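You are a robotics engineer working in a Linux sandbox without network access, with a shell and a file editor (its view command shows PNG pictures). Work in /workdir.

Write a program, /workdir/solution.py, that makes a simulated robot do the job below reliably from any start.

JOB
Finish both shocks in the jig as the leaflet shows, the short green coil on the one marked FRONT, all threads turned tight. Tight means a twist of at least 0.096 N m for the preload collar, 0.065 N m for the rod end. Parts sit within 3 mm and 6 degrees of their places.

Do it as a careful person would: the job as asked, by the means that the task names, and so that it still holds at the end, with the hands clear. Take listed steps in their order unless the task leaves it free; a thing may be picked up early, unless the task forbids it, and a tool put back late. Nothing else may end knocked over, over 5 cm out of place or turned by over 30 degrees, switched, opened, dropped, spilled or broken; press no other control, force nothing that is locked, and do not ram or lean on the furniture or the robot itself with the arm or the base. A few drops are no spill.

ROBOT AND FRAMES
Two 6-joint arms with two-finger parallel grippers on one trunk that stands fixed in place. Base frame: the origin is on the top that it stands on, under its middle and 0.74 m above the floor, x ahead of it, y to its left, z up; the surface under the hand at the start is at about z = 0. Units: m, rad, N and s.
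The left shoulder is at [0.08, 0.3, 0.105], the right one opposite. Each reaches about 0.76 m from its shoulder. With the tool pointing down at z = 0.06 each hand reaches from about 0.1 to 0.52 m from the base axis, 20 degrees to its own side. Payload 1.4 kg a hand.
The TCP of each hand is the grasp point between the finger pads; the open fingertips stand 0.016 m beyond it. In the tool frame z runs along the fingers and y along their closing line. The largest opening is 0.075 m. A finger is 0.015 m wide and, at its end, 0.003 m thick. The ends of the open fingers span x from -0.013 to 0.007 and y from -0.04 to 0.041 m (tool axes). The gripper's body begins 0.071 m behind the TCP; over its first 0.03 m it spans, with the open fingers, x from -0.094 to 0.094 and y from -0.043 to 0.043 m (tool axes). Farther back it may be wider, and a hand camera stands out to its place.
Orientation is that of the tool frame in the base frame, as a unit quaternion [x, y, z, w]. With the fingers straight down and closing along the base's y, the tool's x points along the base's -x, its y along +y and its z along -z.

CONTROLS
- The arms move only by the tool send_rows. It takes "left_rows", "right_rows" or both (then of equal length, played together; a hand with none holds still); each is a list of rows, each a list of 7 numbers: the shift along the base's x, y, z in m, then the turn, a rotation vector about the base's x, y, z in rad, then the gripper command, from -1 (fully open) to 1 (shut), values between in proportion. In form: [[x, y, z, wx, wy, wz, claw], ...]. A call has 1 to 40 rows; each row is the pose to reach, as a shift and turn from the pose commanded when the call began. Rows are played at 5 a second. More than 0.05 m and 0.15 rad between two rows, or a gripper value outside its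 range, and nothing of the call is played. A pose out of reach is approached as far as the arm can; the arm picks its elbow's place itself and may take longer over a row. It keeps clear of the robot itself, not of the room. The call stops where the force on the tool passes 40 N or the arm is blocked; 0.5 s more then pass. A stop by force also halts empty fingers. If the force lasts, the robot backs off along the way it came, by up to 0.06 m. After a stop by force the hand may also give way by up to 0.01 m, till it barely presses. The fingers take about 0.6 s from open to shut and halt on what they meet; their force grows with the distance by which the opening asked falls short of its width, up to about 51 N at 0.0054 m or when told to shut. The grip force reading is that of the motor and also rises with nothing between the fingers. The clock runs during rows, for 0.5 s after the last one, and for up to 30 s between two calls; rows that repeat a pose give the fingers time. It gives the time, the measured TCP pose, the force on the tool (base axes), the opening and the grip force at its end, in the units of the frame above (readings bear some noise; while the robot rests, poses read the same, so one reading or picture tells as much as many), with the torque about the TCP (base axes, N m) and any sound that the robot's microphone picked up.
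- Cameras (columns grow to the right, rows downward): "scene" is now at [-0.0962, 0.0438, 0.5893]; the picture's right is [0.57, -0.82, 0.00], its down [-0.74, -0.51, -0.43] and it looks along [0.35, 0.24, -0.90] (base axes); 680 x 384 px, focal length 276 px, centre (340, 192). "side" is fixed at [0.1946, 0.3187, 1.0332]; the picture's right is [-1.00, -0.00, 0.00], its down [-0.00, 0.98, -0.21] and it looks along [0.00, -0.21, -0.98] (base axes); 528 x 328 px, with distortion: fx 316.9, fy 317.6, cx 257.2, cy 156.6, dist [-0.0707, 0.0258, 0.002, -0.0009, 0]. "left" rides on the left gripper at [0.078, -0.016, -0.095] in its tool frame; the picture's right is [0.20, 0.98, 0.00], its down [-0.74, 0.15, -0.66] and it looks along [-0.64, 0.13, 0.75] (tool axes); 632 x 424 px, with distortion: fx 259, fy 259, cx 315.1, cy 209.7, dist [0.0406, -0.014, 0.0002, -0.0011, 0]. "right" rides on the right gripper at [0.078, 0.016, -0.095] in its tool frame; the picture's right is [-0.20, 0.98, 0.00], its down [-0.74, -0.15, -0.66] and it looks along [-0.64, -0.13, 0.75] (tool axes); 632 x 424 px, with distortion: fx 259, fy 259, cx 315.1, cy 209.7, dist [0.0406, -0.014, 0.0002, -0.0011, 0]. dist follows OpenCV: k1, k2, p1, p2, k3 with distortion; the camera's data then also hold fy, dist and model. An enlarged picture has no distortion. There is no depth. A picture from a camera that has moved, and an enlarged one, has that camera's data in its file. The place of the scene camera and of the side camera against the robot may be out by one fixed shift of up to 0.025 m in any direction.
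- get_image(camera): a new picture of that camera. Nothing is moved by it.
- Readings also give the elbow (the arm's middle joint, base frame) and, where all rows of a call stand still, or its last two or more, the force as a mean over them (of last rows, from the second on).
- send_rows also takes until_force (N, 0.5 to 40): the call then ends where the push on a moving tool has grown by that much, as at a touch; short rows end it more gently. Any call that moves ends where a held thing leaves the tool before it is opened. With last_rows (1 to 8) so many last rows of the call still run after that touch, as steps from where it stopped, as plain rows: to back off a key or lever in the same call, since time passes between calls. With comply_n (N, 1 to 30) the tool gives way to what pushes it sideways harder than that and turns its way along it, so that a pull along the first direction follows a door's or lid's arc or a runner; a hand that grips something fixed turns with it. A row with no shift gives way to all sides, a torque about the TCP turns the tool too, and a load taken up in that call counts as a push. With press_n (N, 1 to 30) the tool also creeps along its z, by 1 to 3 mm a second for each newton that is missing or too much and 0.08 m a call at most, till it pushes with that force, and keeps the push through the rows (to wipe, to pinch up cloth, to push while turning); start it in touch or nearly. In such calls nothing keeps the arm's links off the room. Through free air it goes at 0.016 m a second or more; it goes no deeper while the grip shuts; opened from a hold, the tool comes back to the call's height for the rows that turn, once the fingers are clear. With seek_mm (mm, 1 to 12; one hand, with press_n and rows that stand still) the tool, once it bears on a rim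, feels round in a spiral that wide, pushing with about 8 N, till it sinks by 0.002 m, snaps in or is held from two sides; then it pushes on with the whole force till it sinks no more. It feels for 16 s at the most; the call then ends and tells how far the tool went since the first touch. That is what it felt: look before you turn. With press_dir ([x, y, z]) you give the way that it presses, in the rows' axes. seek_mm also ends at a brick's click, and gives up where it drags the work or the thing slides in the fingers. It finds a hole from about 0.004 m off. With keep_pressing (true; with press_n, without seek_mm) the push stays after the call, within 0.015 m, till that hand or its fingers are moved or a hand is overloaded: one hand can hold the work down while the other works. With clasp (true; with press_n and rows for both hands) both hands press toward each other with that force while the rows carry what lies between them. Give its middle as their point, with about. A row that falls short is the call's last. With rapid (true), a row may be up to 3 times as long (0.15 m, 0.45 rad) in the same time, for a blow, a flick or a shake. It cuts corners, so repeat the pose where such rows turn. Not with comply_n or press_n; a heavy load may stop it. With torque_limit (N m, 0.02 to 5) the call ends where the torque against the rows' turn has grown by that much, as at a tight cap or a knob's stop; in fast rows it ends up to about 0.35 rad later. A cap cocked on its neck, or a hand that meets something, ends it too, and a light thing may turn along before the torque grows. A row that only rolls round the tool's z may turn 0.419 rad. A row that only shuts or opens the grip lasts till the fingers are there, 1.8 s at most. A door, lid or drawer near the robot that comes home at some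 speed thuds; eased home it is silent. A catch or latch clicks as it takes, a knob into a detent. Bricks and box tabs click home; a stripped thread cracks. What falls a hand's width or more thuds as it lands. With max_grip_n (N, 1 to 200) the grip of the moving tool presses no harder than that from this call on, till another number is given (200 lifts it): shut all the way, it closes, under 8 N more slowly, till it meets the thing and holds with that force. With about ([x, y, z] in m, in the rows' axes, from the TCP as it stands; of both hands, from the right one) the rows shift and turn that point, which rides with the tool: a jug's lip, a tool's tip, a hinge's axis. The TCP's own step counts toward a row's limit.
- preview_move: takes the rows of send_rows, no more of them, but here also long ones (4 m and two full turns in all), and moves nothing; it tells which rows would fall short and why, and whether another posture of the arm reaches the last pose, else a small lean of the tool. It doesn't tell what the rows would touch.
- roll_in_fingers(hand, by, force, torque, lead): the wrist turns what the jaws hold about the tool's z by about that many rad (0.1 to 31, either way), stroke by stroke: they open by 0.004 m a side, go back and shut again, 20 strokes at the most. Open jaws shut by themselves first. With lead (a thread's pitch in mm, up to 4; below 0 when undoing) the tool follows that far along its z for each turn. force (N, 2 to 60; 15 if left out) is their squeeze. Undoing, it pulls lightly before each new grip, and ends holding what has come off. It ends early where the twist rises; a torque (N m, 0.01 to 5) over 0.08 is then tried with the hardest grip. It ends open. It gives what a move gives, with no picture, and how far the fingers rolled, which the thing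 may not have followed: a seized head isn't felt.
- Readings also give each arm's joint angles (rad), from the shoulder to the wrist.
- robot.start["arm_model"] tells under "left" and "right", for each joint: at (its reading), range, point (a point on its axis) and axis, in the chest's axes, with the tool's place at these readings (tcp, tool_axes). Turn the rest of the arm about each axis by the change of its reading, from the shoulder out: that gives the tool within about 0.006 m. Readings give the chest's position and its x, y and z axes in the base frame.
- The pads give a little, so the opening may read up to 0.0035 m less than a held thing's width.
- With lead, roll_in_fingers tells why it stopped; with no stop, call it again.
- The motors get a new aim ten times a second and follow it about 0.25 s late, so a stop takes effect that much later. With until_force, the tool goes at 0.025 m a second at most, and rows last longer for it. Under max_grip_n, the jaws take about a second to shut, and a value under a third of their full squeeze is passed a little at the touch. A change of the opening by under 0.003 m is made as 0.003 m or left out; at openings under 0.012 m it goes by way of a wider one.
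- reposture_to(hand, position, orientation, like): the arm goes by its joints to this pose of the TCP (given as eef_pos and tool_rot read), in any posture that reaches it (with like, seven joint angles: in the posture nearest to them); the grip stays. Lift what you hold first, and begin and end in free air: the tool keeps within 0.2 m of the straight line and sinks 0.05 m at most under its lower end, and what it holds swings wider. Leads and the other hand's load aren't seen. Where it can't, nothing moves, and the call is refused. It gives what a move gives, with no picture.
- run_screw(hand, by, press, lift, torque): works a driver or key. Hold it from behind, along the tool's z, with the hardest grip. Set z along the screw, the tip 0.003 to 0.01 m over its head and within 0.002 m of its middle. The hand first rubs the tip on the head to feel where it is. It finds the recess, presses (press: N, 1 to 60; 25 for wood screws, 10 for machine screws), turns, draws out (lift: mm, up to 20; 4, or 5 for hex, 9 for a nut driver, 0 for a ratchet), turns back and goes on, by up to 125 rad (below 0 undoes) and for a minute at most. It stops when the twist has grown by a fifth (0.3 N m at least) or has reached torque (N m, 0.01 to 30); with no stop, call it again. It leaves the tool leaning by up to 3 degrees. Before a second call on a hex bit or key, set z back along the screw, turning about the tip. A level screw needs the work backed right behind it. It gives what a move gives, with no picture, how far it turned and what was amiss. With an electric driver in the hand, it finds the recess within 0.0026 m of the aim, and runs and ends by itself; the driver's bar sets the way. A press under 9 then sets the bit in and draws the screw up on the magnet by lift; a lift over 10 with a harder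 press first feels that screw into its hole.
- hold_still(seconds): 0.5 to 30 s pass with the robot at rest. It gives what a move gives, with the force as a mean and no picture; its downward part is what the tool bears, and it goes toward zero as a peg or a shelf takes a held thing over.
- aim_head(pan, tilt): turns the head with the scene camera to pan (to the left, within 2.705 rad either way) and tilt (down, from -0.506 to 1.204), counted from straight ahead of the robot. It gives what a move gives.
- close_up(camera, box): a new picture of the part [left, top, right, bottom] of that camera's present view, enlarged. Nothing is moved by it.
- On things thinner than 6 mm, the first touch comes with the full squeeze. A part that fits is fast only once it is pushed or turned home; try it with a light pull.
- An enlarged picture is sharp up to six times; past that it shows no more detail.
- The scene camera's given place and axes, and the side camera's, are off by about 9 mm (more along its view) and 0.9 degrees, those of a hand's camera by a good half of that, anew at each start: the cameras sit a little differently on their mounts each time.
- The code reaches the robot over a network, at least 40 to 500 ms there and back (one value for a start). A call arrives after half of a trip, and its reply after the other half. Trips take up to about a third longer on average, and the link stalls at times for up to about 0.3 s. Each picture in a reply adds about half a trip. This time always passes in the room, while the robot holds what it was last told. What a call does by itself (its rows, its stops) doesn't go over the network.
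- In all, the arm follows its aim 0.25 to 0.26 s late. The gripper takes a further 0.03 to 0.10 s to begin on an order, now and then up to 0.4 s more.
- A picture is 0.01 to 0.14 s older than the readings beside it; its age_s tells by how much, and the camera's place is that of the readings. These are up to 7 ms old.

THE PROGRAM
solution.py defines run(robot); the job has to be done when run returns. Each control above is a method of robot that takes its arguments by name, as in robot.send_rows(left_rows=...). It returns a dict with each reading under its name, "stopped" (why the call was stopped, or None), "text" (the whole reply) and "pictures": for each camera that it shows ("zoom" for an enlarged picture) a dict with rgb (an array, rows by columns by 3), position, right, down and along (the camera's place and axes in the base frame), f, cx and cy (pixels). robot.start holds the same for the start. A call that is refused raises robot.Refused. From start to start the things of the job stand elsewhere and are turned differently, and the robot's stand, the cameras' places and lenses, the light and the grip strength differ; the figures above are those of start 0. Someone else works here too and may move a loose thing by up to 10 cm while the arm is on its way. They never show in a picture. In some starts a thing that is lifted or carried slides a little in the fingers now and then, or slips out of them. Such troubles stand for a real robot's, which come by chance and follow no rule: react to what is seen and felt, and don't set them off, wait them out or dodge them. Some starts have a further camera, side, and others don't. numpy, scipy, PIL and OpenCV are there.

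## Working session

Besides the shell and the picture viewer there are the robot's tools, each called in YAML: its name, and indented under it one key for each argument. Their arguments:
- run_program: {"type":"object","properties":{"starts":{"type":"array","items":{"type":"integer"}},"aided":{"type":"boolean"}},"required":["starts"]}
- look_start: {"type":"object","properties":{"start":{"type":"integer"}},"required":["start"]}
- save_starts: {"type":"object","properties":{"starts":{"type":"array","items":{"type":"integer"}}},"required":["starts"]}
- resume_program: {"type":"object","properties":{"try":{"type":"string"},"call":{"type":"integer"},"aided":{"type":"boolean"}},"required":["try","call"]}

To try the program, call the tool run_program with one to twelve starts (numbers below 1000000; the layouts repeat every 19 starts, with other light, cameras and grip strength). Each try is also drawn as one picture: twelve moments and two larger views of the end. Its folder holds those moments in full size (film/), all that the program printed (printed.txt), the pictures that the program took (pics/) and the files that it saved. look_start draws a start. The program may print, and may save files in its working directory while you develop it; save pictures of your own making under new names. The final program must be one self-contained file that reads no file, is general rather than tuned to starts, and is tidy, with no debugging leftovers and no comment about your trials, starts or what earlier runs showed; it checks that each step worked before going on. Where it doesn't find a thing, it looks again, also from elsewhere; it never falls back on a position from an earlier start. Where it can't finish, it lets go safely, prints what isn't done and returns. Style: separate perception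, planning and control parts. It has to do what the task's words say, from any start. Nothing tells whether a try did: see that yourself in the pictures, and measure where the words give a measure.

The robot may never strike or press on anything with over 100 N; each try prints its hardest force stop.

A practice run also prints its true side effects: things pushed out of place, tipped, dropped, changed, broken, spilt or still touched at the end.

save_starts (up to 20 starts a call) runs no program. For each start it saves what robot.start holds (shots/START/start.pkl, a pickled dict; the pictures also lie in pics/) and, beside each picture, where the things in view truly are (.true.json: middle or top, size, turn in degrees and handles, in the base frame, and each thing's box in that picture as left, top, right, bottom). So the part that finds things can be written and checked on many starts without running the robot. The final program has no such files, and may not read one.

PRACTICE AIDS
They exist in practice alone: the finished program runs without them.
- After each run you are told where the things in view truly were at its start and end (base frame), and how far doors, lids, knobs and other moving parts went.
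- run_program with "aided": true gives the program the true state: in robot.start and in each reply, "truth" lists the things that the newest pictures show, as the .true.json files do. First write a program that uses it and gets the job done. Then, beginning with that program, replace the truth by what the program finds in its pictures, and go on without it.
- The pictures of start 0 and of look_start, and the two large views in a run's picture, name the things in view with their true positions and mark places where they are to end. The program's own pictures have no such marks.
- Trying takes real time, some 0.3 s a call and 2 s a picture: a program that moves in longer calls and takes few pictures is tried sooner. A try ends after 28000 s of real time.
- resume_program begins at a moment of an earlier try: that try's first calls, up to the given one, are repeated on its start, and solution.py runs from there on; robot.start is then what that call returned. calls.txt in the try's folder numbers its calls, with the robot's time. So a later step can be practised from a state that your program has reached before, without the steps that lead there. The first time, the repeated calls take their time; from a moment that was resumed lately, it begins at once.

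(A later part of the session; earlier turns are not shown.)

```bash
cd /workdir && cat src/a_geometry.py src/b_shapes.py
```

```text
"""Assemble two model-car shocks in a jig: collars, coils, spring cups, rod ends."""
import itertools

import cv2
import numpy as np
from scipy.optimize import least_squares
from scipy.spatial import ConvexHull
from scipy.spatial.transform import Rotation

MM = 0.001
DEG = np.pi / 180
X, Y, Z = np.eye(3)

# =============================================================================
# Geometry: a pose is a 4 x 4 matrix
# =============================================================================


def norm(v):
    return float(np.sqrt(np.dot(v, v)))


def unit(v):
    return v / np.maximum(np.linalg.norm(v, axis=-1, keepdims=True), 1e-12)


def skew(v):
    return np.array([[0, -v[2], v[1]], [v[2], 0, -v[0]], [-v[1], v[0], 0]])


def rotation(vector):
    angle = norm(vector)
    if angle < 1e-12:
        return np.eye(3)
    k = skew(vector) / angle
    return np.eye(3) + np.sin(angle) * k + (1 - np.cos(angle)) * k @ k


def rotation_vector(matrix):
    axis = 0.5 * (matrix - matrix.T)[(2, 0, 1), (1, 2, 0)]
    sine, cosine = norm(axis), 0.5 * (np.trace(matrix[:3, :3]) - 1)
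    if cosine < -0.99:
        return Rotation.from_matrix(matrix[:3, :3]).as_rotvec()
    return axis * (np.arctan2(sine, cosine) / sine if sine > 1e-9 else 1.0)


def swing(a, b):
    """The shortest rotation vector that takes direction a to direction b."""
    axis = np.cross(a, b)
    return unit(axis) * np.arctan2(norm(axis), np.dot(a, b))


def make_pose(position=(0, 0, 0), turn=(0, 0, 0)):
    pose = np.eye(4)
    pose[:3, :3] = turn if np.ndim(turn) == 2 else rotation(turn)
    pose[:3, 3] = position
    return pose


def inverse(pose):
    return make_pose(-pose[:3, 3] @ pose[:3, :3], pose[:3, :3].T)


def transform(pose, points):
    return np.asarray(points) @ pose[:3, :3].T + pose[:3, 3]


def moved(pose, shift=(0, 0, 0), turn=(0, 0, 0), about=None):
    """The pose after a turn about a point (its own origin by default) and a shift."""
    about = pose[:3, 3] if about is None else about
    matrix = rotation(turn)
    return make_pose(about + matrix @ (pose[:3, 3] - about) + shift, matrix @ pose[:3, :3])


def difference(goal, pose):
    """The shift and turn, as six numbers, that take pose to goal."""
    return np.r_[goal[:3, 3] - pose[:3, 3], rotation_vector(goal[:3, :3] @ pose[:3, :3].T)]


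def straight(start, goal, shift, turn):
    """Poses from start to goal, in equal steps of at most that shift and turn."""
    change = difference(goal, start)
    count = 1 + int(max(norm(change[:3]) / shift, norm(change[3:]) / turn))
    return [moved(start, *(share * change).reshape(2, 3)) for share in np.linspace(0, 1, count + 1)]


def spun(angles):
    """A stack of poses turned about z."""
    return np.array([make_pose(turn=angle * Z) for angle in angles])


def cube(centre, half):
    return centre + half * np.array(list(itertools.product((-1, 1), repeat=3)))


def ramp(value, zero, one):
    return np.clip((value - zero) / (one - zero), 0, 1)


class Lathe:
    """A solid of revolution. Its outline runs counter-clockwise as (radius, height, material) in mm."""

    def __init__(self, *outline):
        self.outline = MM * np.array([corner[:2] for corner in outline], float)
        self.materials = np.array([corner[2] for corner in outline[:-1]])

    def contours(self, eye, spacing):
        """Points and tangents along the rims and the silhouette lines."""
        points, tangents = [], []
        for radius, height in np.unique(self.outline, axis=0):
            if radius > 0:
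                angle = np.linspace(0, 2 * np.pi, max(12, int(2 * np.pi * radius / spacing)), endpoint=False)
                points.append(np.c_[radius * np.cos(angle), radius * np.sin(angle), 0 * angle + height])
                tangents.append(np.c_[-np.sin(angle), np.cos(angle), 0 * angle])
        for (r0, z0), (r1, z1) in zip(self.outline, self.outline[1:]):
            cosine = (r0 + (r1 - r0) * (eye[2] - z0) / (z1 - z0)) / max(norm(eye[:2]), 1e-9) if z1 != z0 else 2
            for side in (-1, 1) if abs(cosine) < 1 else ():
                angle = np.arctan2(eye[1], eye[0]) + side * np.arccos(cosine)
                out = np.array([np.cos(angle), np.sin(angle), 0])
                line, tangent = sample_line(r0 * out + z0 * Z, r1 * out + z1 * Z, spacing)
                points.append(line)
                tangents.append(tangent)
        return np.vstack(points), np.vstack(tangents)

    def cast(self, eye, rays):
        """Distance and material of the first hit of each ray."""
        (r0, z0), (r1, z1) = self.outline[:-1].T[..., None], self.outline[1:].T[..., None]
        flat = z1 == z0
        slope = (r1 - r0) / np.where(flat, 1, z1 - z0)
        base, gain = r0 + slope * (eye[2] - z0), slope * rays[:, 2]
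        across, along = (rays[:, :2] ** 2).sum(1), rays[:, :2] @ eye[:2]
        a, b, c = across - gain ** 2, along - base * gain, eye[:2] @ eye[:2] - base ** 2
        with np.errstate(invalid="ignore", divide="ignore"):
            t = (z0 - eye[2]) / rays[:, 2]
            radius = np.sqrt(eye[:2] @ eye[:2] + 2 * t * along + t * t * across)
            depth = np.where(flat & (t > 0) & ((radius - r0) * (radius - r1) <= 0), t, np.inf)
            for side in (-1, 1):
                t = (side * np.sqrt(b * b - a * c) - b) / a
                height = eye[2] + t * rays[:, 2]
                depth = np.where(~flat & (t > 0) & ((height - z0) * (height - z1) <= 0) & (t < depth), t, depth)
        return depth.min(0), self.materials[depth.argmin(0)]


class Block:
    """The convex hull of corners given in mm."""

    def __init__(self, corners, material):
        self.corners = MM * np.array(corners, float)
        self.material = material
        hull = ConvexHull(self.corners)
        self.planes = np.unique(hull.equations.round(9), axis=0)
        self.edges = [np.intersect1d(hull.simplices[i], hull.simplices[j])
                      for i, others in enumerate(hull.neighbors) for j in others
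                      if i < j and hull.equations[i, :3] @ hull.equations[j, :3] < 0.995]

    def contours(self, eye, spacing):
        lines = [sample_line(*self.corners[edge], spacing) for edge in self.edges]
        return np.vstack([line for line, _ in lines]), np.vstack([tangent for _, tangent in lines])

    def cast(self, eye, rays):
        slope = rays @ self.planes[:, :3].T
        t = -(self.planes[:, :3] @ eye + self.planes[:, 3]) / np.where(slope == 0, 1e-12, slope)
        enter, leave = np.where(slope < 0, t, 0).max(1), np.where(slope >= 0, t, np.inf).min(1)
        return np.where(enter < leave, enter, np.inf), np.full(len(rays), self.material)


def sample_line(start, end, spacing):
    count = max(1, int(norm(end - start) / spacing))
    share = (np.arange(count)[:, None] + 0.5) / count
    return start + share * (end - start), np.tile(unit(end - start), (count, 1))


def placed(shape, pose):
    """A shape is a list of (solid, pose); this gives it in the frame that pose is given in."""
    return [(solid, pose @ own) for solid, own in shape]


def cast(shape, eye, rays):
    depth, material = np.full(len(rays), np.inf), np.zeros(len(rays), int)
    for solid, pose in shape:
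        distance, kind = solid.cast((eye - pose[:3, 3]) @ pose[:3, :3], rays @ pose[:3, :3])
        nearer = distance < depth
        depth[nearer], material[nearer] = distance[nearer], kind[nearer]
    return depth, material


# =============================================================================
# The shapes of the kit and of the fingers
# =============================================================================

NOTHING, METAL, WOOD, WHITE_WALL, WHITE, BRASS, BLACK, GREEN, ORANGE, BLUE, RED = range(11)
ORIGIN = np.eye(4)


def box_shape(half_x, half_y, height, material):
    corners = itertools.product((-half_x, half_x), (-half_y, half_y), (0, height))
    return [(Block(list(corners), material), ORIGIN)]


class Kind:
    """A kind of loose part. Its frame lies in its lower face, with z up its axis as it is mounted."""

    def __init__(self, name, material, radius, height, shape):
        self.name, self.material, self.shape = name, material, shape
        self.radius, self.height = radius * MM, height * MM


class Coil(Kind):
    """A coil spring: its shape is its envelope, and its wire runs round both ends and along a helix."""

    def __init__(self, name, material, height, turns, wire=1.0, mean=12.0, shrink=0.98):
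        envelope = Lathe((0, 0, material), (13, 0, material), (13, height, material), (0, height))
        super().__init__(name, material, 13, height, [(envelope, ORIGIN)])
        self.lead = (height - 2 * wire) * MM / turns
        angle = 2 * np.pi * np.arange(-1 + 1 / 64, turns + 1, 1 / 32)
        rising = (angle > 0) & (angle < 2 * np.pi * turns)
        radius = mean * MM * np.where(rising, shrink, 1)
        self.wire = np.c_[radius * np.cos(angle), radius * np.sin(angle),
                          wire * MM + self.lead * np.clip(angle / (2 * np.pi), 0, turns)]


COLLAR = Kind("preload collar", RED, 15, 9, [(Lathe(
    (11, 0.3, RED), (14.5, 0.3, RED), (14.85, 0.6, RED), (14.85, 8.5, RED), (14.5, 8.8, RED), (10, 8.8, RED),
    (10, 2, RED), (11, 0.3)), ORIGIN)])
GREEN_COIL = Coil("short green coil", GREEN, 68, 7)
ORANGE_COIL = Coil("long orange coil", ORANGE, 84, 9)
CUP = Kind("spring cup", WHITE, 14, 12, [(Lathe(
    (2.37, 0, METAL), (9, 0, METAL), (9, 3.3, METAL), (14, 3.3, WHITE_WALL), (14, 8.97, WHITE), (2.37, 12, METAL),
    (2.37, 0)), ORIGIN)])
EYE_HEIGHT = 20.7 * MM
ROD_END = Kind("rod end", BLACK, 7, 28, [
    (Lathe((0, 0, BLACK), (5.8, 0, BLACK), (5.8, 10.2, BLACK), (3.35, 15.5, BLACK), (0, 15.5)), ORIGIN),
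    (Lathe((0, -4.5, BRASS), (3.1, -4.5, BRASS), (3.1, -4.3, BLACK), (5.5, -4.3, BLACK), (6.95, -2.9, BLACK),
           (6.95, 2.9, BLACK), (5.5, 4.3, BLACK), (3.1, 4.3, BRASS), (3.1, 4.5, BRASS), (0, 4.5)),
     make_pose(EYE_HEIGHT * Z, np.pi / 2 * X))])
COILS = (GREEN_COIL, ORANGE_COIL)


def lowest_point(kind, pose):
    return min(own[2, 3] + (solid.outline @ (-norm(own[:2, 2]), own[2, 2])).min()
               for solid, own in placed(kind.shape, pose))


class Shock:
    """One of the two shock bodies, with its measures in the jig's frame."""

    def __init__(self, name, y, body_top, tip, coil):
        self.name, self.body_top, self.tip = name, body_top * MM, tip * MM
        self.frame = make_pose((0, y * MM, 0))
        self.solid = Lathe((0, 24, BLUE), (12.77, 24, BLUE), (12.77, 31.05, BLUE), (11.9, 31.95, BLUE),
                           (9.8, 31.95, BRASS), (9.8, body_top, BRASS), (6.46, body_top + 3, BLACK),
                           (6.46, body_top + 7.95, BLACK), (2.85, body_top + 11.7, BLACK), (2, body_top + 11.7, METAL),
                           (2, tip - 0.7, METAL), (1.3, tip, METAL), (0, tip))
        self.seats = {COLLAR: 32 * MM, coil: 41 * MM, CUP: 37.9 * MM + coil.height, ROD_END: 49.9 * MM + coil.height}


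FRONT, REAR = SHOCKS = Shock("FRONT", 42.1, 75.9, 125.1, GREEN_COIL), Shock("REAR", -42.1, 89.9, 141.0, ORANGE_COIL)
JIG = box_shape(23.55, 71.7, 24, METAL) + [(shock.solid, shock.frame) for shock in SHOCKS]
BOARD = box_shape(50, 61.9, 8, WOOD)

MAX_GAP = 75 * MM
FINGERTIP = 16 * MM
FINGER_SECTIONS = np.array([  # z, the ends in x, and the inner and outer face in y, in mm
    (16, -5, 7, 0, 2.8), (-11.3, -28.9, 7.1, 0.76, 7.66), (-56, -62.1, 7.4, 3.57, 26.2)])
FINGER_BLOCKS = [
    (Block([(x, side * y, z) for z, *ends in pair for x in ends[:2] for y in ends[2:]], BLACK), side)
    for side in (-1, 1) for pair in zip(FINGER_SECTIONS, FINGER_SECTIONS[1:])]
PALM = [(Block([(x, y, z) for x, z in ((10, -56), (-38, -24), (-100, -24), (-100, -80), (10, -80))
                for y in (-90, 90)], METAL), ORIGIN)]


def finger_shape(gap):
    return [(block, make_pose((0, side * gap / 2, 0))) for block, side in FINGER_BLOCKS]


# =============================================================================
# The arm's kinematics
# =============================================================================

JOINTS = [0, 1, 3, 4, 5, 6]


def axis_rotations(axis, angles):
    k = skew(axis)
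    return np.eye(3) + np.sin(angles)[..., None, None] * k + (1 - np.cos(angles))[..., None, None] * (k @ k)


class Kinematics:
    """Closed-form kinematics: azimuth, three pitch joints, a sideways joint and a roll."""

    def __init__(self, model, chest):
        points, axes = np.array(model["point"])[JOINTS] + chest, np.array(model["axis"])[JOINTS]
        tool = make_pose(model["tcp"] + chest, Rotation.from_matrix(np.transpose(model["tool_axes"])).as_matrix())
        wrist = points[4] + axes[4] * ((points[5] - points[4]) @ axes[4])
        self.base = np.r_[points[0, :2], points[1, 2]]
        self.reach_offset = norm((points[1] - points[0])[:2])
        self.lengths = np.linalg.norm(np.diff([*points[1:4], wrist], axis=0), axis=1)
        self.tool_offset = (tool[:3, 3] - wrist) @ tool[:3, :3]
        joints = self.joints(tool)
        signs = np.sign((self.links(joints)[2] * axes).sum(1))
        limits = joints + signs * (np.array(model["range"])[JOINTS].T - np.array(model["at"])[JOINTS])
        self.lower, self.upper = limits.min(0), limits.max(0)

    def links(self, q):
        """The tool's pose, and a point and the direction of each joint's axis; q may be a stack."""
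        pitches = np.cumsum(q[..., 1:4], axis=-1)
        plane = axis_rotations(Z, q[..., 0])
        out, across = plane[..., 0], plane[..., 1]
        points = [self.base + 0 * out, self.base + self.reach_offset * out]
        for i, length in enumerate(self.lengths):
            pitch = pitches[..., i, None]
            points.append(points[-1] + length * (np.sin(pitch) * out + np.cos(pitch) * Z))
        wrist = plane @ axis_rotations(Y, pitches[..., 2]) @ axis_rotations(X, q[..., 4])
        tool = np.zeros((*q.shape[:-1], 4, 4))
        tool[..., :3, :3] = wrist @ axis_rotations(Z, q[..., 5])
        tool[..., :3, 3] = points[-1] + tool[..., :3, :3] @ self.tool_offset
        tool[..., 3, 3] = 1
        axes = [Z + 0 * out, across, across, across, wrist[..., 0], wrist[..., 2]]
        return tool, np.stack(points + points[-1:], -2), np.stack(axes, -2)

    def pose(self, q):
        return self.links(q)[0]

    def jacobian(self, q, about):
        _, points, axes = self.links(q)
        return np.c_[np.cross(axes, about - points), axes].T

    def joints(self, tool):
        """The joint angles for a pose or a stack of poses; NaN where it is out of reach."""
        wrist = tool[..., :3, 3] - tool[..., :3, :3] @ self.tool_offset - self.base
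        azimuth = np.arctan2(wrist[..., 1], wrist[..., 0])
        local = axis_rotations(Z, -azimuth) @ tool[..., :3, :3]
        pitch = np.arctan2(local[..., 0, 2], local[..., 2, 2]) % (2 * np.pi)
        upper_arm, forearm, hand = self.lengths
        out = np.hypot(wrist[..., 0], wrist[..., 1]) - self.reach_offset - hand * np.sin(pitch)
        up = wrist[..., 2] - hand * np.cos(pitch)
        with np.errstate(invalid="ignore"):
            elbow = np.arccos((out ** 2 + up ** 2 - upper_arm ** 2 - forearm ** 2) / (2 * upper_arm * forearm))
            sideways = -np.arcsin(local[..., 1, 2])
        shoulder = np.arctan2(out, up) - np.arctan2(forearm * np.sin(elbow), upper_arm + forearm * np.cos(elbow))
        roll = np.arctan2(local[..., 1, 0], local[..., 1, 1])
        return np.stack([azimuth, shoulder, elbow, pitch - shoulder - elbow, sideways, roll], -1)

    def margin(self, q):
        """How far the joints are from their ends and from the stretched elbow and wrist; -1 if out of reach."""
        keep_off = np.array([0, 0, 0.3, 0, 0.15, 0])
        return np.nan_to_num(np.minimum(q - self.lower - keep_off, self.upper - keep_off - q).min(-1), nan=-1)


def hand_axes(heading, pitch=0.0, lean=0.0):
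    """Tool axes with the camera behind the fingers as seen along heading; pitch lifts the fingers forward."""
    return axis_rotations(Z, np.asarray(heading)) @ axis_rotations(X, np.asarray(lean)) @ axis_rotations(
        Y, np.pi - np.asarray(pitch))
```

```bash
cd /workdir && cat src/c_vision.py src/d_calib.py
```

```text
# =============================================================================
# Perception: pictures, colours and fitting of known shapes to edges
# =============================================================================


class View:
    """An undistorted picture, scaled so that the table's grey is (1, 1, 1), and its camera's pose."""

    def __init__(self, picture, pose, grey):
        self.rgb = (picture["rgb"] / grey).astype(np.float32)
        self.focal = picture["f"]
        self.centre = np.array([picture["cx"], picture["cy"]]) - 0.5
        self.size = np.array(self.rgb.shape[1::-1])
        self.pose = pose
        self.hidden = []

    @property
    def eye(self):
        return self.pose[:3, 3]

    def moved(self, change):
        self.pose, self.hidden = change @ self.pose, placed(self.hidden, change)
        return self

    def project(self, points):
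        local = (points - self.eye) @ self.pose[:3, :3]
        return self.focal * local[..., :2] / np.maximum(local[..., 2:], 1e-6) + self.centre

    def rays(self, pixels):
        flat = (np.asarray(pixels) - self.centre) / self.focal
        return unit(flat @ self.pose[:3, :2].T + self.pose[:3, 2])

    def on_level(self, pixels, height):
        rays = self.rays(pixels)
        return self.eye + rays * (height - self.eye[2]) / np.minimum(rays[..., 2:], -1e-3)

    def contains(self, pixels, border=0):
        return ((pixels >= border) & (pixels <= self.size - 1 - border)).all(-1)

    def sample(self, pixels, image=None):
        pixels = np.asarray(pixels, np.float32)
        grid = pixels if pixels.ndim == 3 else pixels[None]
        values = cv2.remap(self.rgb if image is None else image, grid, None, cv2.INTER_LINEAR,
                           borderMode=cv2.BORDER_REPLICATE)
        return values if pixels.ndim == 3 else values[0]


PALE = (METAL, WHITE_WALL, WHITE)
HUES = {  # hue, its half width, and the saturations at which likeness is 0 and 1
    BLUE: (216, 22, 0.25, 0.7),
    RED: (0, 10, 0.3, 0.65),
    BRASS: (39, 14, 0.1, 0.35),
    GREEN: (127, 32, 0.12, 0.4),
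    ORANGE: (22, 6, 0.3, 0.65),
    WOOD: (33, 7, 0.25, 0.45),
}


def likeness(material, rgb):
    """How much each colour of an image looks like the material: 0 not at all, 1 or more fully."""
    hue, saturation, value = np.moveaxis(cv2.cvtColor(np.ascontiguousarray(rgb), cv2.COLOR_RGB2HSV), -1, 0)
    if material == BLACK:
        return np.maximum(np.log(0.95 / (value + 0.03)) / 0.7 - 5 * np.maximum(saturation * value - 0.05, 0), 0)
    if material in PALE:
        return ramp(saturation, 0.45, 0.3) * ramp(value, 0.15, 0.3)
    centre, width, dull, full = HUES[material]
    off = np.abs((hue - centre + 180) % 360 - 180)
    return (ramp(off, 1.5 * width, width) * ramp(value, 0.06, 0.15)
            * np.clip((saturation - dull) / (full - dull), 0, 1.3))


def visible_edges(view, shape, others, spacing):
    """Contour points of the shape at which the material changes, as (points, normals, materials).

    The normals lie in the picture and point away from the material that is named.
    """
    points, tangents = [], []
    for solid, pose in shape:
        own_points, own_tangents = solid.contours((view.eye - pose[:3, 3]) @ pose[:3, :3], spacing)
        points.append(transform(pose, own_points))
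        tangents.append(own_tangents @ pose[:3, :3].T)
    points, tangents = np.vstack(points), np.vstack(tangents)
    inside = view.contains(view.project(points), 4)
    points, tangents = points[inside], tangents[inside]
    pixels = view.project(points)
    normals = unit(view.project(points + 0.1 * MM * tangents) - pixels) @ np.array([[0, 1], [-1, 0]])
    rays = view.rays(np.vstack([pixels + step * normals for step in (-0.3, 0.3, -2.5, 2.5)]))
    depth, kind = (a.reshape(4, -1) for a in cast(shape, view.eye, rays))
    other_depth, other_kind = (a.reshape(4, -1) for a in cast(others, view.eye, rays))
    own = depth < other_depth
    kind = np.where(own, kind, other_kind)
    distance = np.linalg.norm(points - view.eye, axis=1)
    keep = ((depth[:2].max(0) > distance - 0.7 * MM) & (other_depth.min(0) > distance - 4 * MM) & own[:2].any(0)
            & (kind[0] != kind[1]) & (kind[0] == kind[2]) & (kind[1] == kind[3]))
    first = own[0] * kind[0] > own[1] * kind[1]
    return points[keep], np.where(first[:, None], normals, -normals)[keep], np.where(first, *kind[:2])[keep]


def find_edges(view, pixels, normals, materials, reach):
    """Search along each normal for the material's edge; gives its offset and a weight from 0 to 1."""
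    steps = np.arange(-reach - 4, reach + 5)
    strips = view.sample(pixels[:, None] + steps[None, :, None] * normals[:, None])
    beside = normals[:, None, ::-1] * (1, -1)
    for side in (-1, 1):
        strips += view.sample(pixels[:, None] + side * beside + steps[None, :, None] * normals[:, None])
    strips = cv2.GaussianBlur(strips / 3, (5, 1), 0.7)
    slope = np.linalg.norm(strips[:, 2:] - strips[:, :-2], axis=2)
    before, here, after = slope[:, 2:-4], slope[:, 3:-3], slope[:, 4:-2]
    quality = np.zeros_like(here)
    for material in np.unique(materials):
        rows = materials == material
        like = likeness(material, strips[rows])
        inner, outer = (like[:, 1:-7] + like[:, 2:-6]) / 2, (like[:, 6:-2] + like[:, 7:-1]) / 2
        if material in PALE:
            sharpness = (here - 2 * slope[:, :-6])[rows] / (strips[rows, 4:-4].max(2) + 0.3)
            contrast = ramp(sharpness, 0.005, 0.04) * (0.3 if material == METAL else 1)
        else:
            contrast = ramp(inner - outer, 0.03, 0.35) * ramp(here[rows], 0.03, 0.12)
        quality[rows] = ramp(inner, 0.2, 0.7) * contrast
    quality *= (here >= before) & (here >= after)
    strength = here ** np.where(np.isin(materials, PALE), 0.05, 0.3)[:, None]
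    best = (quality * strength * np.exp(-0.8 * (steps[4:-4] / reach) ** 2)).argmax(1)
    rows = np.arange(len(best))
    before, here, after = before[rows, best], here[rows, best], after[rows, best]
    offset = best - reach + np.clip(0.5 * (after - before) / np.maximum(2 * here - before - after, 1e-6), -0.5, 0.5)
    return offset, quality[rows, best]


def edge_jacobian(view, points, normals, origin):
    """How far each point moves along its normal in the picture for a shift and a turn about origin."""
    local = (points - view.eye) @ view.pose[:3, :3]
    slope = np.c_[normals, -(normals * local[:, :2]).sum(1) / local[:, 2]] * view.focal / local[:, 2:]
    slope = slope @ view.pose[:3, :3].T
    return np.c_[slope, np.cross(points - origin, slope)]


class Fit:
    """A fitted pose, the information matrix that the pictures gave, and the share of edges found."""

    def __init__(self, pose, information, support, count):
        self.pose, self.information, self.support, self.count = pose, information, support, count


def belief(shift, turn, axes=np.eye(3)):
    """The information matrix of a pose that is known to these standard deviations along and about the axes."""
    both = np.kron(np.eye(2), axes)
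    return both / np.r_[shift * np.ones(3), turn * np.ones(3)] ** 2 @ both.T


def fit_shape(views, shape, pose, prior, others=(), reaches=(14, 8, 4, 3), expected=None):
    """Fit a shape's pose to the edges in the views.

    prior is the information matrix of the expected pose (the starting pose by default).
    shape may be a function of the view.
    """
    expected = pose if expected is None else expected
    result = Fit(pose, np.zeros((6, 6)), 0.0, 0)
    for reach in reaches:
        rows = []
        for view in views:
            spacing = 5 * norm(pose[:3, 3] - view.eye) / view.focal
            solids = placed(shape(view) if callable(shape) else shape, pose)
            points, normals, materials = visible_edges(view, solids, [*others, *view.hidden], spacing)
            if len(points):
                offset, quality = find_edges(view, view.project(points), normals, materials, reach)
                rows.append(np.c_[edge_jacobian(view, points, normals, pose[:3, 3]), offset, quality, materials])
        if sum(map(len, rows)) < 8:
            return Fit(pose, np.zeros((6, 6)), 0.0, 0)
        rows = np.vstack(rows)
        jacobian, (offset, quality, materials) = rows[:, :6], rows[:, 6:].T
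        step, pull = np.zeros(6), prior @ difference(expected, pose)
        for scale in np.geomspace(reach, max(0.6, reach / 8), 7):
            weight = quality / (1 + ((offset - jacobian @ step) / scale) ** 2) ** 2 / max(1.5, reach / 2) ** 2
            information = jacobian.T * weight @ jacobian
            step = np.linalg.solve(information + prior, jacobian.T @ (weight * offset) + pull)
        pose = moved(pose, step[:3], step[3:])
        found = ((quality > 0.25) & (np.abs(offset - jacobian @ step) < 1.3))[materials != METAL]
        result = Fit(pose, information, found.sum() / max(len(found), 1), int(found.sum()))
    return result


class WireMap:
    """For each pixel of a view, the distance and the direction to the middle of the nearest wire of a coil."""

    def __init__(self, view, coil):
        self.view, self.coil = view, coil
        like = cv2.GaussianBlur(likeness(coil.material, view.rgb), (0, 0), 0.7)
        mask = (like > 0.5).astype(np.uint8)
        depth = cv2.distanceTransform(mask, cv2.DIST_L2, 5)
        ridge = (cv2.Laplacian(cv2.GaussianBlur(depth, (0, 0), 0.7), -1) < -0.4) & (depth > 0)
        distance = cv2.GaussianBlur(cv2.distanceTransform(1 - ridge.astype(np.uint8), cv2.DIST_L2, 5), (0, 0), 0.6)
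        self.field = np.dstack([distance, *np.gradient(distance)[::-1]])

    def slide(self, pose, wire, prior, expected):
        """Pull the points of the wire, from this pose, onto the nearest wires in the picture."""
        view = self.view
        tolerance = max(1.0, 0.6 * MM * view.focal / norm(pose[:3, 3] - view.eye))
        expected = moved(pose, expected[:3, 3] - pose[:3, 3], swing(pose[:3, 2], expected[:3, 2]))
        for scale in tolerance * np.geomspace(5, 1, 14):
            points = transform(pose, wire)
            found = view.sample(view.project(points), self.field)
            jacobian = edge_jacobian(view, points, unit(found[:, 1:]), pose[:3, 3])
            weight = 0.1 / (1 + (found[:, 0] / scale) ** 2) ** 2
            information = jacobian.T * weight @ jacobian
            pull = prior @ difference(expected, pose) - jacobian.T @ (weight * found[:, 0])
            pose = moved(pose, *1.3 * np.linalg.solve(information + prior, pull).reshape(2, 3))
        hits = found[:, 0] < tolerance
        return Fit(pose, information, hits.mean(), int(hits.sum()))

    def fit(self, pose, prior, others):
        """Fit the coil near pose, whatever its spin and even if it is a turn or two off along its axis."""
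        view, points = self.view, transform(pose, self.coil.wire)
        depth = cast([*others, *view.hidden], view.eye, unit(points - view.eye))[0]
        wire = self.coil.wire[(depth > np.linalg.norm(points - view.eye, axis=1)) & view.contains(view.project(points))]
        if len(wire) < 40:
            return Fit(pose, np.zeros((6, 6)), 0.0, 0)
        best = best_fit(self.slide(start, wire, prior, pose) for start in pose @ spun(np.arange(6) * np.pi / 3))
        for size in (1.0, 0.4):
            screws = [make_pose(turns * self.coil.lead * Z, 2 * np.pi * turns * Z)
                      for turns in size * np.array([-1.5, -1, -0.5, -0.25, 0, 0.25, 0.5, 1, 1.5])]
            best = best_fit(self.slide(best.pose @ screw, wire, prior, pose) for screw in screws)
        return best


def best_fit(fits):
    return max(fits, key=lambda fit: fit.support * fit.count / (fit.count + 10))


def fit_part(view, kind, starts, prior, others=()):
    """The best fit of a part from any of the starting poses."""
    if kind in COILS:
        wires = WireMap(view, kind)
        return best_fit(wires.fit(start, prior, others) for start in starts)
    reach = int(np.clip(4 * MM * view.focal / norm(starts[0][:3, 3] - view.eye), 8, 30))
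    return best_fit(fit_shape([view], kind.shape, start, prior, others, (reach, reach * 2 // 3, 8, 4, 3, 3))
                    for start in starts)

# =============================================================================
# Perception: where the hands and their cameras truly are
# =============================================================================

LINK_MASSES = np.array([0, 1.4, 1.0, 0.47, 0.4, 0.7])


class HandModel:
    """One arm's errors: its camera's mount (6), its joints' zeros (6) and their sag under gravity (6)."""

    SPREAD = np.r_[[5 * MM] * 3, [0.4 * DEG] * 3, np.array([1, 1, 1, 2.5, 2.5, 2.5]) * DEG,
                   np.array([0.01, 0.08, 0.08, 0.4, 0.4, 0.01]) * DEG]
    EXPECTED = np.r_[np.zeros(12), np.array([0, 0.03, 0.03, 0.6, 0.9, 0]) * DEG]
    PLAY = np.array([1.5, 1.0, 1.0, 2.0, 2.5, 2.5]) / 1000

    def __init__(self, kinematics, mount):
        self.kinematics, self.nominal_mount = kinematics, mount
        self.errors = self.EXPECTED.copy()
        self.play = np.zeros(6)

    @property
    def mount(self):
        return moved(self.nominal_mount, self.errors[:3], self.errors[3:6])

    def gravity_torques(self, q):
        tool, points, axes = self.kinematics.links(q)
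        centres = np.vstack([(points[:4] + points[1:5]) / 2, points[4:] + np.outer((0.02, 0.07), tool[:3, 2])])
        levers = np.triu(np.tile(LINK_MASSES, (6, 1)))
        levers = levers @ centres - levers.sum(1)[:, None] * points
        return 9.81 * (axes[:, 1] * levers[:, 0] - axes[:, 0] * levers[:, 1])

    def offsets(self, q):
        """The true joint angles less the read ones."""
        return self.errors[6:12] + self.errors[12:] * self.gravity_torques(q) + self.play

    def camera(self, q):
        return self.kinematics.pose(q + self.offsets(q)) @ self.mount

    def sensitivity(self, q, about):
        """The camera's shift (taken at the point about) and turn for a change in each of the errors."""
        true = q + self.offsets(q)
        tool, joints = self.kinematics.pose(true), self.kinematics.jacobian(true, about)
        axes, lever = tool[:3, :3], about - (tool @ self.mount)[:3, 3]
        mount = np.block([[axes, -skew(lever) @ axes], [0 * axes, axes]])
        return np.c_[mount, joints, joints * self.gravity_torques(q)]


class Calibration:
    """Fits both arms' errors and the jig's place to every sighting of the jig and of the fingers."""

    def __init__(self, hands):
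        self.hands = hands
        self.jig = None
        self.sightings = []
        self.mounts = {}

    def add_fingers(self, hand, fit):
        """fit is that of the fingers in the tool's frame, seen from the nominal mount."""
        mount = inverse(fit.pose) @ hand.nominal_mount
        to_origin = np.block([[np.eye(3), skew(mount[:3, 3])], [np.zeros((3, 3)), np.eye(3)]])
        hand.errors[:6] = difference(mount, hand.nominal_mount)
        self.mounts[hand] = hand.errors[:6].copy(), to_origin.T @ fit.information @ to_origin

    def add_jig(self, hand, q, camera, fit):
        if self.jig is None:
            self.jig = make_pose(fit.pose[:3, 3] * (1, 1, 0))
        noise = np.linalg.inv(fit.information + np.eye(6)) + np.diag([0.1 * MM] * 3 + [0.03 * DEG] * 3) ** 2
        self.sightings = [s for s in self.sightings if s[0] is not hand or np.abs(s[1] - q).max() > 0.05]
        self.sightings.append((hand, q, inverse(camera) @ fit.pose, noise))
        plays = [each.play for each in self.hands]
        for each in self.hands:
            each.play = np.zeros(6)
        for _ in range(3 if len(self.sightings) < 10 else 1):
            self.improve()
        residual, slope, covariance = self.compare(*self.sightings[-1])
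        for each, play in zip(self.hands, plays):
            each.play = play
        hand.play = hand.PLAY ** 2 * (slope[:, 6:12].T @ np.linalg.solve(covariance, residual))

    def compare(self, hand, q, seen, noise):
        slope = hand.sensitivity(q, self.jig[:3, 3])
        covariance = noise + slope[:, 6:12] * hand.PLAY ** 2 @ slope[:, 6:12].T
        return difference(self.jig, hand.camera(q) @ seen), slope, covariance

    def improve(self):
        """One Gauss-Newton step; the unknowns are the jig's x, y and heading, then each hand's errors."""
        size = len(HandModel.SPREAD)
        first = {hand: 3 + size * i for i, hand in enumerate(self.hands)}
        normal = np.diag(np.r_[1.0, 1.0, 1.0, np.tile(HandModel.SPREAD ** -2, len(self.hands))])
        gradient = normal @ np.concatenate([np.zeros(3)] + [hand.EXPECTED - hand.errors for hand in self.hands])
        for hand, (errors, information) in self.mounts.items():
            block = slice(first[hand], first[hand] + 6)
            normal[block, block] += information
            gradient[block] += information @ (errors - hand.errors[:6])
        for hand, *sighting in self.sightings:
            residual, slope, covariance = self.compare(hand, *sighting)
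            jacobian = np.zeros((6, len(normal)))
            jacobian[(0, 1, 5), (0, 1, 2)] = -1
            jacobian[:, first[hand]:first[hand] + size] = slope
            weight = np.linalg.inv(covariance)
            if len(self.sightings) >= 10:
                weight /= np.sqrt(1 + residual @ weight @ residual / 40)
            normal += jacobian.T @ weight @ jacobian
            gradient += jacobian.T @ weight @ residual
        step = np.linalg.solve(normal, gradient)
        self.jig = moved(self.jig, (*step[:2], 0), step[2] * Z)
        for hand in self.hands:
            hand.errors += step[first[hand]:first[hand] + size]
```

```bash
cd /workdir && cat src/e_survey.py src/f_plan.py src/h_arm.py
```

```text
# =============================================================================
# Perception: finding the jig, the parts and whatever stands in the way
# =============================================================================


def outline_points(shape):
    """Points whose convex hull is that of the shape."""
    angles = np.arange(16) * np.pi / 8
    return np.vstack([transform(pose, solid.corners if isinstance(solid, Block) else [
        (r * np.cos(a), r * np.sin(a), z) for r, z in solid.outline if r > 0 for a in angles]) for solid, pose in shape])


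def covered(view, shape, border):
    """The pixels within border of those that the solids of the shape may cover."""
    mask = np.zeros(view.rgb.shape[:2], np.uint8)
    for solid in shape:
        points = outline_points([solid])
        points = points[(points - view.eye) @ view.pose[:3, 2] > 0.01]
        if len(points) > 2:
            cv2.fillConvexPoly(mask, cv2.convexHull(view.project(points).round().astype(np.int32)), 1)
    return cv2.dilate(mask, disc(border)) > 0


def disc(radius):
    return cv2.getStructuringElement(cv2.MORPH_ELLIPSE, (2 * int(radius) + 1,) * 2)


def stereo_points(views):
    """Points that two views show alike, and for each how far off it may be."""
    sift, features, found = cv2.SIFT_create(contrastThreshold=0.02), [], [np.zeros((0, 4))]
    for view in views:
        grey = np.clip(130 * view.rgb.mean(2), 0, 255).astype(np.uint8)
        spots, looks = sift.detectAndCompute(grey, 1 - covered(view, view.hidden, 10).astype(np.uint8))
        if len(spots) > 10:
            features.append((view.eye, view.rays([spot.pt for spot in spots]), unit(np.sqrt(looks))))
    for (eye_a, rays_a, looks_a), (eye_b, rays_b, looks_b) in itertools.combinations(features, 2):
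        base = eye_b - eye_a
        unlike = 1 - looks_a @ looks_b.T * (np.abs(unit(np.cross(base, rays_a)) @ rays_b.T) < 0.02)
        best, second = np.partition(unlike, 1, axis=1)[:, :2].T
        matched = (best < 0.1) & (best < 0.6 * second)
        a, b = rays_a[matched], rays_b[unlike.argmin(1)[matched]]
        normals = np.cross(a, b)
        sine = np.linalg.norm(normals, axis=1) + 1e-9
        distance = (np.cross(base, b) * normals).sum(1) / sine ** 2
        found.append(np.c_[eye_a + a * distance[:, None], 2 * MM + 1.2 * MM / sine][(sine > 0.1) & (distance > 0.1)])
    found = np.vstack(found)
    return found[:, :3], found[:, 3]


def find_sheets(views):
    """The printed sheets that stand on the table, each as its pose (z out of its face, y up it) and half sizes."""
    points, doubts = stereo_points(views)
    left = (points[:, 2] > 0.01) & (points[:, 2] < 0.4) & (np.linalg.norm(points, axis=1) < 1)
    random, sheets = np.random.default_rng(0), []

    def members(origin, normal):
        near = np.flatnonzero(left & (np.abs((points - origin) @ normal) < doubts))
        along = points[near] @ unit(np.cross(Z, normal))
        return max(np.split(near[np.argsort(along)], np.flatnonzero(np.diff(np.sort(along)) > 0.06) + 1), key=len)

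    while left.sum() > 30:
        triples = points[random.choice(len(points), (500, 3), p=left / doubts / (left / doubts).sum())]
        normals = unit(np.cross(triples[:, 1] - triples[:, 0], triples[:, 2] - triples[:, 0]))
        steep = (np.abs(normals[:, 2]) < 0.7) & normals.any(1)
        inside = max(map(members, triples[steep, 0], normals[steep]), key=lambda i: (1 / doubts[i]).sum(), default=[])
        for _ in range(4):
            if len(inside) < 30:
                return sheets
            origin = np.average(points[inside], 0, doubts[inside] ** -2)
            normal = np.linalg.svd((points[inside] - origin) / doubts[inside, None], full_matrices=False)[2][2]
            normal *= -np.sign(normal @ origin)
            inside = members(origin, normal)
        along = unit(np.cross(Z, normal))
        pose = make_pose(origin, np.c_[along, np.cross(normal, along), normal])
        local = transform(inverse(pose), points)
        low, high = np.sort(local[inside, :2], axis=0)[[2, -3]]
        large = (high - low).min() > 0.14
        low, high = np.array([low[0] - 0.03, -origin[2] / pose[2, 1]]), high + 0.03
        left &= ~((local[:, :2] > low) & (local[:, :2] < high) & (np.abs(local[:, 2:]) < 4 * doubts[:, None])).all(1)
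        left[inside] = False
        if large:
            sheets.append((pose @ make_pose((*(low + high) / 2, 0)), (high - low) / 2))
    return sheets

# =============================================================================
# Planning: clearance and free paths
# =============================================================================


class Setback(Exception):
    """A step did not work out; it may be tried again."""


class Obstacle:
    """A box, or with two half sizes a cylinder about its z axis. Its doubt is how far off it may be."""

    def __init__(self, pose, half, owner=None, doubt=0.0):
        self.pose, self.half, self.owner, self.doubt = pose, np.array(half, float), owner, doubt

    def distance(self, points):
        local = np.abs((points - self.pose[:3, 3]) @ self.pose[:3, :3])
        if len(self.half) == 2:
            local = np.stack([np.hypot(local[..., 0], local[..., 1]), local[..., 2]], -1)
        beyond = local - self.half
        return np.sqrt((np.maximum(beyond, 0) ** 2).sum(-1)) + np.minimum(beyond.max(-1), 0) - self.doubt


def upright(frame, half, bottom, top, owner=None, doubt=0.0):
    """An obstacle along the z axis of frame; half is a radius, or the half sizes in x and y."""
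    return Obstacle(frame @ make_pose((0, 0, (bottom + top) / 2)), np.r_[half, (top - bottom) / 2], owner, doubt)


def beam(start, end, radius):
    return upright(make_pose(start, swing(Z + 1e-6 * X, end - start)), radius, -radius, norm(end - start) + radius)


def pedestal(kinematics):
    """The room round an arm's foot that the robot keeps its hands out of."""
    foot = make_pose(kinematics.base * (1, 1, 0))
    return [upright(foot, 0.066, 0, 0.12), upright(moved(foot, -0.02 * X), (0.05, 0.114), 0, 0.056)]


def finger_balls():
    """Balls (x, y, z, radius) that fill one finger, with y counted from its pad."""
    balls = []
    for z, back in ((14.5, -6), (11, -9), (7, -13), (2, -17), (-4, -23), (-11, -29), (-20, -37), (-31, -47),
                    (-44, -66), (-58, -102)):
        inner, outer = (np.interp(-z, -FINGER_SECTIONS[:, 0], FINGER_SECTIONS[:, k]) for k in (3, 4))
        radius = (outer - inner) / 2
        for x in np.linspace(back + radius, 7 - radius, min(6, int((7 - back) / radius / 1.5))):
            balls.append((x, inner + radius, z, radius))
    return MM * np.array(balls)


FINGER_BALLS = finger_balls()
BODY_BALLS = MM * np.array(
    [(x, y, -82, 13) for x in (-82, -58, -33, -9) for y in (-32, -16, 0, 16, 32)]
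    + [(-44, 0, z, 34) for z in (-110, -135, -160)] + [(-82, 0, -104, 19)]
    + [(x, 0, -127, 14) for x in (0, 20, 40, 60)] + [(93, y, -117, 20) for y in (-16, 16)])
LINK_RADII = (0.05, 0.06, 0.045)


def hand_balls(gap):
    finger = FINGER_BALLS + (0, gap / 2, 0, 0)
    return np.vstack([finger, finger * (1, -1, 1, 1), BODY_BALLS])


def part_balls(kind, pose):
    """Balls along the wall of a part that has this pose."""
    radius = 4 * MM
    angles = np.arange(8) * np.pi / 4
    centres = [((kind.radius - radius) * np.cos(a), (kind.radius - radius) * np.sin(a), z) for a in angles
               for z in np.linspace(radius, kind.height - radius, 1 + int(kind.height / (13 * MM)))]
    return np.c_[transform(pose, centres), np.full(len(centres), radius)]


class Space:
    """The room that one arm has among the obstacles, with its hand made of the given balls."""

    def __init__(self, kinematics, obstacles, balls):
        self.kinematics, self.obstacles, self.balls = kinematics, obstacles, balls
        self.pedestal = pedestal(kinematics)

    def body(self, q):
        """The balls of the hand and then of the links, as centres for a stack of joint angles and radii."""
        tool, joints, axes = self.kinematics.links(q)
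        hand = self.balls[:, :3] @ tool[:, :3, :3].transpose(0, 2, 1) + tool[:, None, :3, 3]
        links = [np.linspace(joints[:, i + 1], joints[:, i + 2], 5, axis=1)[:, 1:] for i in range(3)]
        motor = joints[:, 4:5] - 0.065 * axes[:, 4:5]
        return np.concatenate([hand, *links, motor], axis=1), np.r_[self.balls[:, 3], np.repeat(LINK_RADII, 4), 0.042]

    def clearance(self, q):
        """The least distance to anything, up to 5 cm, for each of a stack of joint angles."""
        points, radii = self.body(q)
        hand, links = np.split(points, [len(self.balls)], axis=1)
        upper_arm = np.linalg.norm(hand[:, -len(BODY_BALLS):, None] - links[:, None, :4], axis=-1).min(-1) - 0.035
        above_table = points[..., 2] - radii
        above_table[:, :len(self.balls)] *= np.where(self.balls[:, 2] > 0, 5, 1)  # fingertips may come close
        least = np.min([above_table.min(1),
                        *((each.distance(hand) - self.balls[:, 3]).min(1) for each in self.pedestal),
                        (upper_arm - BODY_BALLS[:, 3]).min(1), np.full(len(q), 0.05)], axis=0)
        for obstacle in self.obstacles:
            extent = np.abs(obstacle.pose[:3, :3]) @ obstacle.half[[0, -2, -1]] + obstacle.doubt
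            reach = extent + (radii + np.maximum(least, 0)[:, None])[..., None]
            rows, columns = np.nonzero((np.abs(points - obstacle.pose[:3, 3]) < reach).all(-1))
            np.minimum.at(least, rows, obstacle.distance(points[rows, columns]) - radii[columns])
        return least

    def is_free(self, corners, allowed):
        path = np.vstack([np.linspace(a, b, 2 + int(np.abs(b - a).max() / 0.03)) for a, b in zip(corners, corners[1:])])
        return all((self.clearance(part) >= allowed(part)).all() for part in (path[::5], path))

    def route(self, start, goal, wanted=22 * MM):
        """The corners of a free path in joint space; near its ends it may be as tight as they are."""
        at_ends = self.clearance(np.array([start, goal])) - 2 * MM

        def allowed(path):
            away = np.abs(path[:, None] - (start, goal)).max(-1)
            return np.minimum((at_ends + 0.04 * away).min(1), wanted)

        if self.is_free([start, goal], allowed):
            return [goal]
        random = np.random.default_rng(0)
        for scatter in (0.1, 0.3, 0.6):
            routes = []
            for _ in range(60):
                shares = [(0, 1), (0,), (1,), (0.5,), (0, 0.5, 1)][random.integers(5)]
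                lift = random.uniform(0, 0.25 + scatter, 3) * (-0.5, -0.8, 0.5)
                corners = [start + share * (goal - start) + np.r_[0, lift, 0, 0]
                           + random.normal(0, scatter * (1 if share == 0.5 else 0.3), 6) for share in shares]
                corners = np.clip(corners, self.kinematics.lower + 0.1, self.kinematics.upper - 0.1)
                if self.kinematics.margin(corners).min() > 0:
                    routes.append(np.array([start, *corners, goal]))
            for corners in sorted(routes, key=lambda c: np.linalg.norm(np.diff(c, axis=0), axis=1).sum()):
                if self.is_free(corners, allowed):
                    return list(corners[1:])
            wanted *= 0.7
        raise Setback("no free path")


# =============================================================================
# Control: one arm
# =============================================================================

FRICTION_LAG = np.array([4.0, 4.5, 4.5, 6.0, 6.0, 5.0]) / 1000
DITHER = np.array([1, -0.85, 0.7, -0.6, 0.5, -0.4, 0.3, -0.15, 0])


def camera_pose(picture):
    axes = np.c_[picture["right"], picture["down"], picture["along"]]
    return make_pose(picture["position"], Rotation.from_matrix(axes).as_matrix())


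class Camera:
    """Takes enlarged pictures of chosen points."""

    def __init__(self, robot, name):
        self.robot, self.name = robot, name
        self.full = robot.start["pictures"][name]
        self.grey = table_grey(self.full["rgb"])

    def frame(self, pose, points):
        """The box of the full picture that holds the points; the whole picture without points."""
        size = np.array(self.full["rgb"].shape[1::-1])
        if points is None:
            return [0, 0, int(size[0]), int(size[1])]
        local = transform(inverse(pose), points)
        pixels = self.full["f"] * local[:, :2] / np.maximum(local[:, 2:], 0.01) + (self.full["cx"], self.full["cy"])
        low, high = np.clip(pixels.min(0), 0, size), np.clip(pixels.max(0), 0, size)
        half = size / 2 * max(((high - low) / size).max(), 1 / 6)
        middle = np.clip((low + high) / 2, half, size - half)
        return [int(value) for value in np.r_[middle - half, middle + half]]

    def take(self, pose, points=None):
        return self.robot.close_up(camera=self.name, box=self.frame(pose, points))["pictures"]["zoom"]


def table_grey(rgb):
    """The colour of the table: the median of the picture's greyish pixels that are not dark."""
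    pixels = rgb[::3, ::3].reshape(-1, 3).astype(float)
    brightness = pixels.max(1)
    greyish = (np.ptp(pixels, axis=1) <= 0.3 * brightness) & (brightness >= 0.45 * np.percentile(brightness, 90))
    return np.maximum(np.median(pixels[greyish] if greyish.any() else pixels, axis=0), 1)


class Arm:
    """Moves one arm in true joint angles and poses, allowing for its errors and its friction."""

    def __init__(self, robot, side):
        self.robot, self.side = robot, side
        self.kinematics = Kinematics(robot.start["arm_model"][side], np.round(robot.start["chest position"], 3))
        self.camera = Camera(robot, side)
        self.read(robot.start)
        self.model = HandModel(self.kinematics, inverse(self.reading) @ camera_pose(self.camera.full))
        self.command = self.reading
        self.opening = MAX_GAP
        self.held = None

    def read(self, reply):
        axes = Rotation.from_quat(reply[self.side + "_tool_rot"]).as_matrix()
        self.reading = make_pose(reply[self.side + "_eef_pos"], axes)
        self.gap = reply[self.side + "_finger_gap"]
        self.force = np.array(reply.get(self.side + "_mean force", reply[self.side + "_ft_force"]))
        self.moment = np.array(reply[self.side + "_moment"])

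    @property
    def motors(self):
        return self.kinematics.joints(self.reading)

    @property
    def joints(self):
        motors = self.motors
        return motors + self.model.offsets(motors)

    @property
    def pose(self):
        return self.kinematics.pose(self.joints)

    def to_motors(self, joints):
        return joints - self.model.offsets(joints - self.model.errors[6:12])

    def margin(self, joints):
        return self.kinematics.margin(joints - self.model.errors[6:12])

    def solve(self, poses, slack=0.0):
        joints = self.kinematics.joints(np.asarray(poses))
        if np.min(self.margin(joints)) < -slack:
            raise Setback("out of reach")
        return joints

    def send(self, motor_rows, **options):
        """Play motor angles, one row each unless a step is too long for one."""
        motor_rows = np.clip(motor_rows, self.kinematics.lower + 0.002, self.kinematics.upper - 0.002)
        poses = [self.command]
        for goal in self.kinematics.pose(motor_rows):
            poses += straight(poses[-1], goal, 0.048, 0.148)[1:]
        for first in range(1, len(poses), 40):
            batch = poses[first:first + 40]
            rows = [[*difference(pose, self.command).tolist(), float(1 - 2 * self.opening / MAX_GAP)] for pose in batch]
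            reply = self.robot.send_rows(**{self.side + "_rows": rows}, **options)
            self.read(reply)
            self.command = batch[-1]
            if reply["stopped"] or "out of reach" in reply["text"]:
                short = difference(self.command, self.reading)
                self.command = self.reading
                if reply["stopped"] or norm(short[:3]) > 10 * MM or norm(short[3:]) > 0.05:
                    raise Setback(reply["stopped"] or "out of reach")

    def rows_through(self, corners, speed=1.0):
        """Motor rows from the present command through true joint angles, easing in and out."""
        path = np.array([self.kinematics.joints(self.command)] + [self.to_motors(q) for q in corners])
        path = np.vstack([np.linspace(a, b, 12, endpoint=False) for a, b in zip(path, path[1:])] + [path[-1]])
        poses = self.kinematics.pose(path)
        effort = np.max([np.linalg.norm(np.diff(poses[:, :3, 3], axis=0), axis=1) / 0.04,
                         np.linalg.norm(np.diff(poses[:, :3, :3], axis=0), axis=(1, 2)) / np.sqrt(2) / 0.14,
                         np.abs(np.diff(path, axis=0)).max(1) / 0.2], axis=0)
        progress = np.r_[0, np.cumsum(effort)] / speed
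        count = int(progress[-1]) + 2
        pace = np.r_[0.5, np.ones(count - 2), 0.4]
        stations = np.cumsum(pace) / pace.sum() * progress[-1]
        return np.array([np.interp(stations, progress, column) for column in path.T]).T

    def travel(self, corners, speed=1.0):
        rows = self.rows_through(corners, speed)
        self.send(np.vstack([rows, rows[-1]]))

    def rows_along(self, poses):
        """Motor rows to each pose after the first, ahead by the lag that friction causes."""
        motors = np.array([self.to_motors(q) for q in self.solve(poses, slack=0.1)])
        return motors[1:] + FRICTION_LAG * np.tanh(np.diff(motors, axis=0) / 0.001)

    def follow(self, poses, **options):
        self.send(self.rows_along([self.pose, *poses]), **options)

    def line(self, *corners, step=10 * MM):
        self.follow([pose for a, b in zip((self.pose, *corners), corners) for pose in straight(a, b, step, 0.12)[1:]])

    def settle(self, goal, tolerance=0.8 * MM, tries=3):
        """Go to a pose close by, and shake the joints free of their friction until the tool is there."""
        motors = self.to_motors(self.solve(goal, slack=0.1))
        shake = motors + 2.2 * np.outer(DITHER, FRICTION_LAG * (1, 1, -1, 1, -1, 1))
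        for _ in range(tries):
            self.send(np.vstack([self.rows_along(straight(self.pose, goal, 8 * MM, 0.1))[:-1], shake]))
            error = difference(self.reading, self.command)
            self.command = moved(self.command, *(0.7 * np.clip(error, -0.006, 0.006)).reshape(2, 3))
            if norm(error[:3]) < tolerance:
                break

    def grip(self, opening, force=None):
        self.opening = opening
        self.send([self.kinematics.joints(self.command)] * 2, **({} if force is None else {"max_grip_n": force}))

    def look(self, points=None):
        """An enlarged picture of the points from this hand's camera."""
        picture = self.camera.take(self.model.camera(self.motors), points)
        self.reading = camera_pose(picture) @ inverse(self.model.nominal_mount)
        return self.locate(View(picture, None, self.camera.grey))

    def locate(self, view):
        """Give a view that was just taken the camera's pose, and tell it what the hand hides."""
        view.pose = self.model.camera(self.motors)
        view.hidden = placed(finger_shape(self.gap) + PALM, self.pose)
        return view
```

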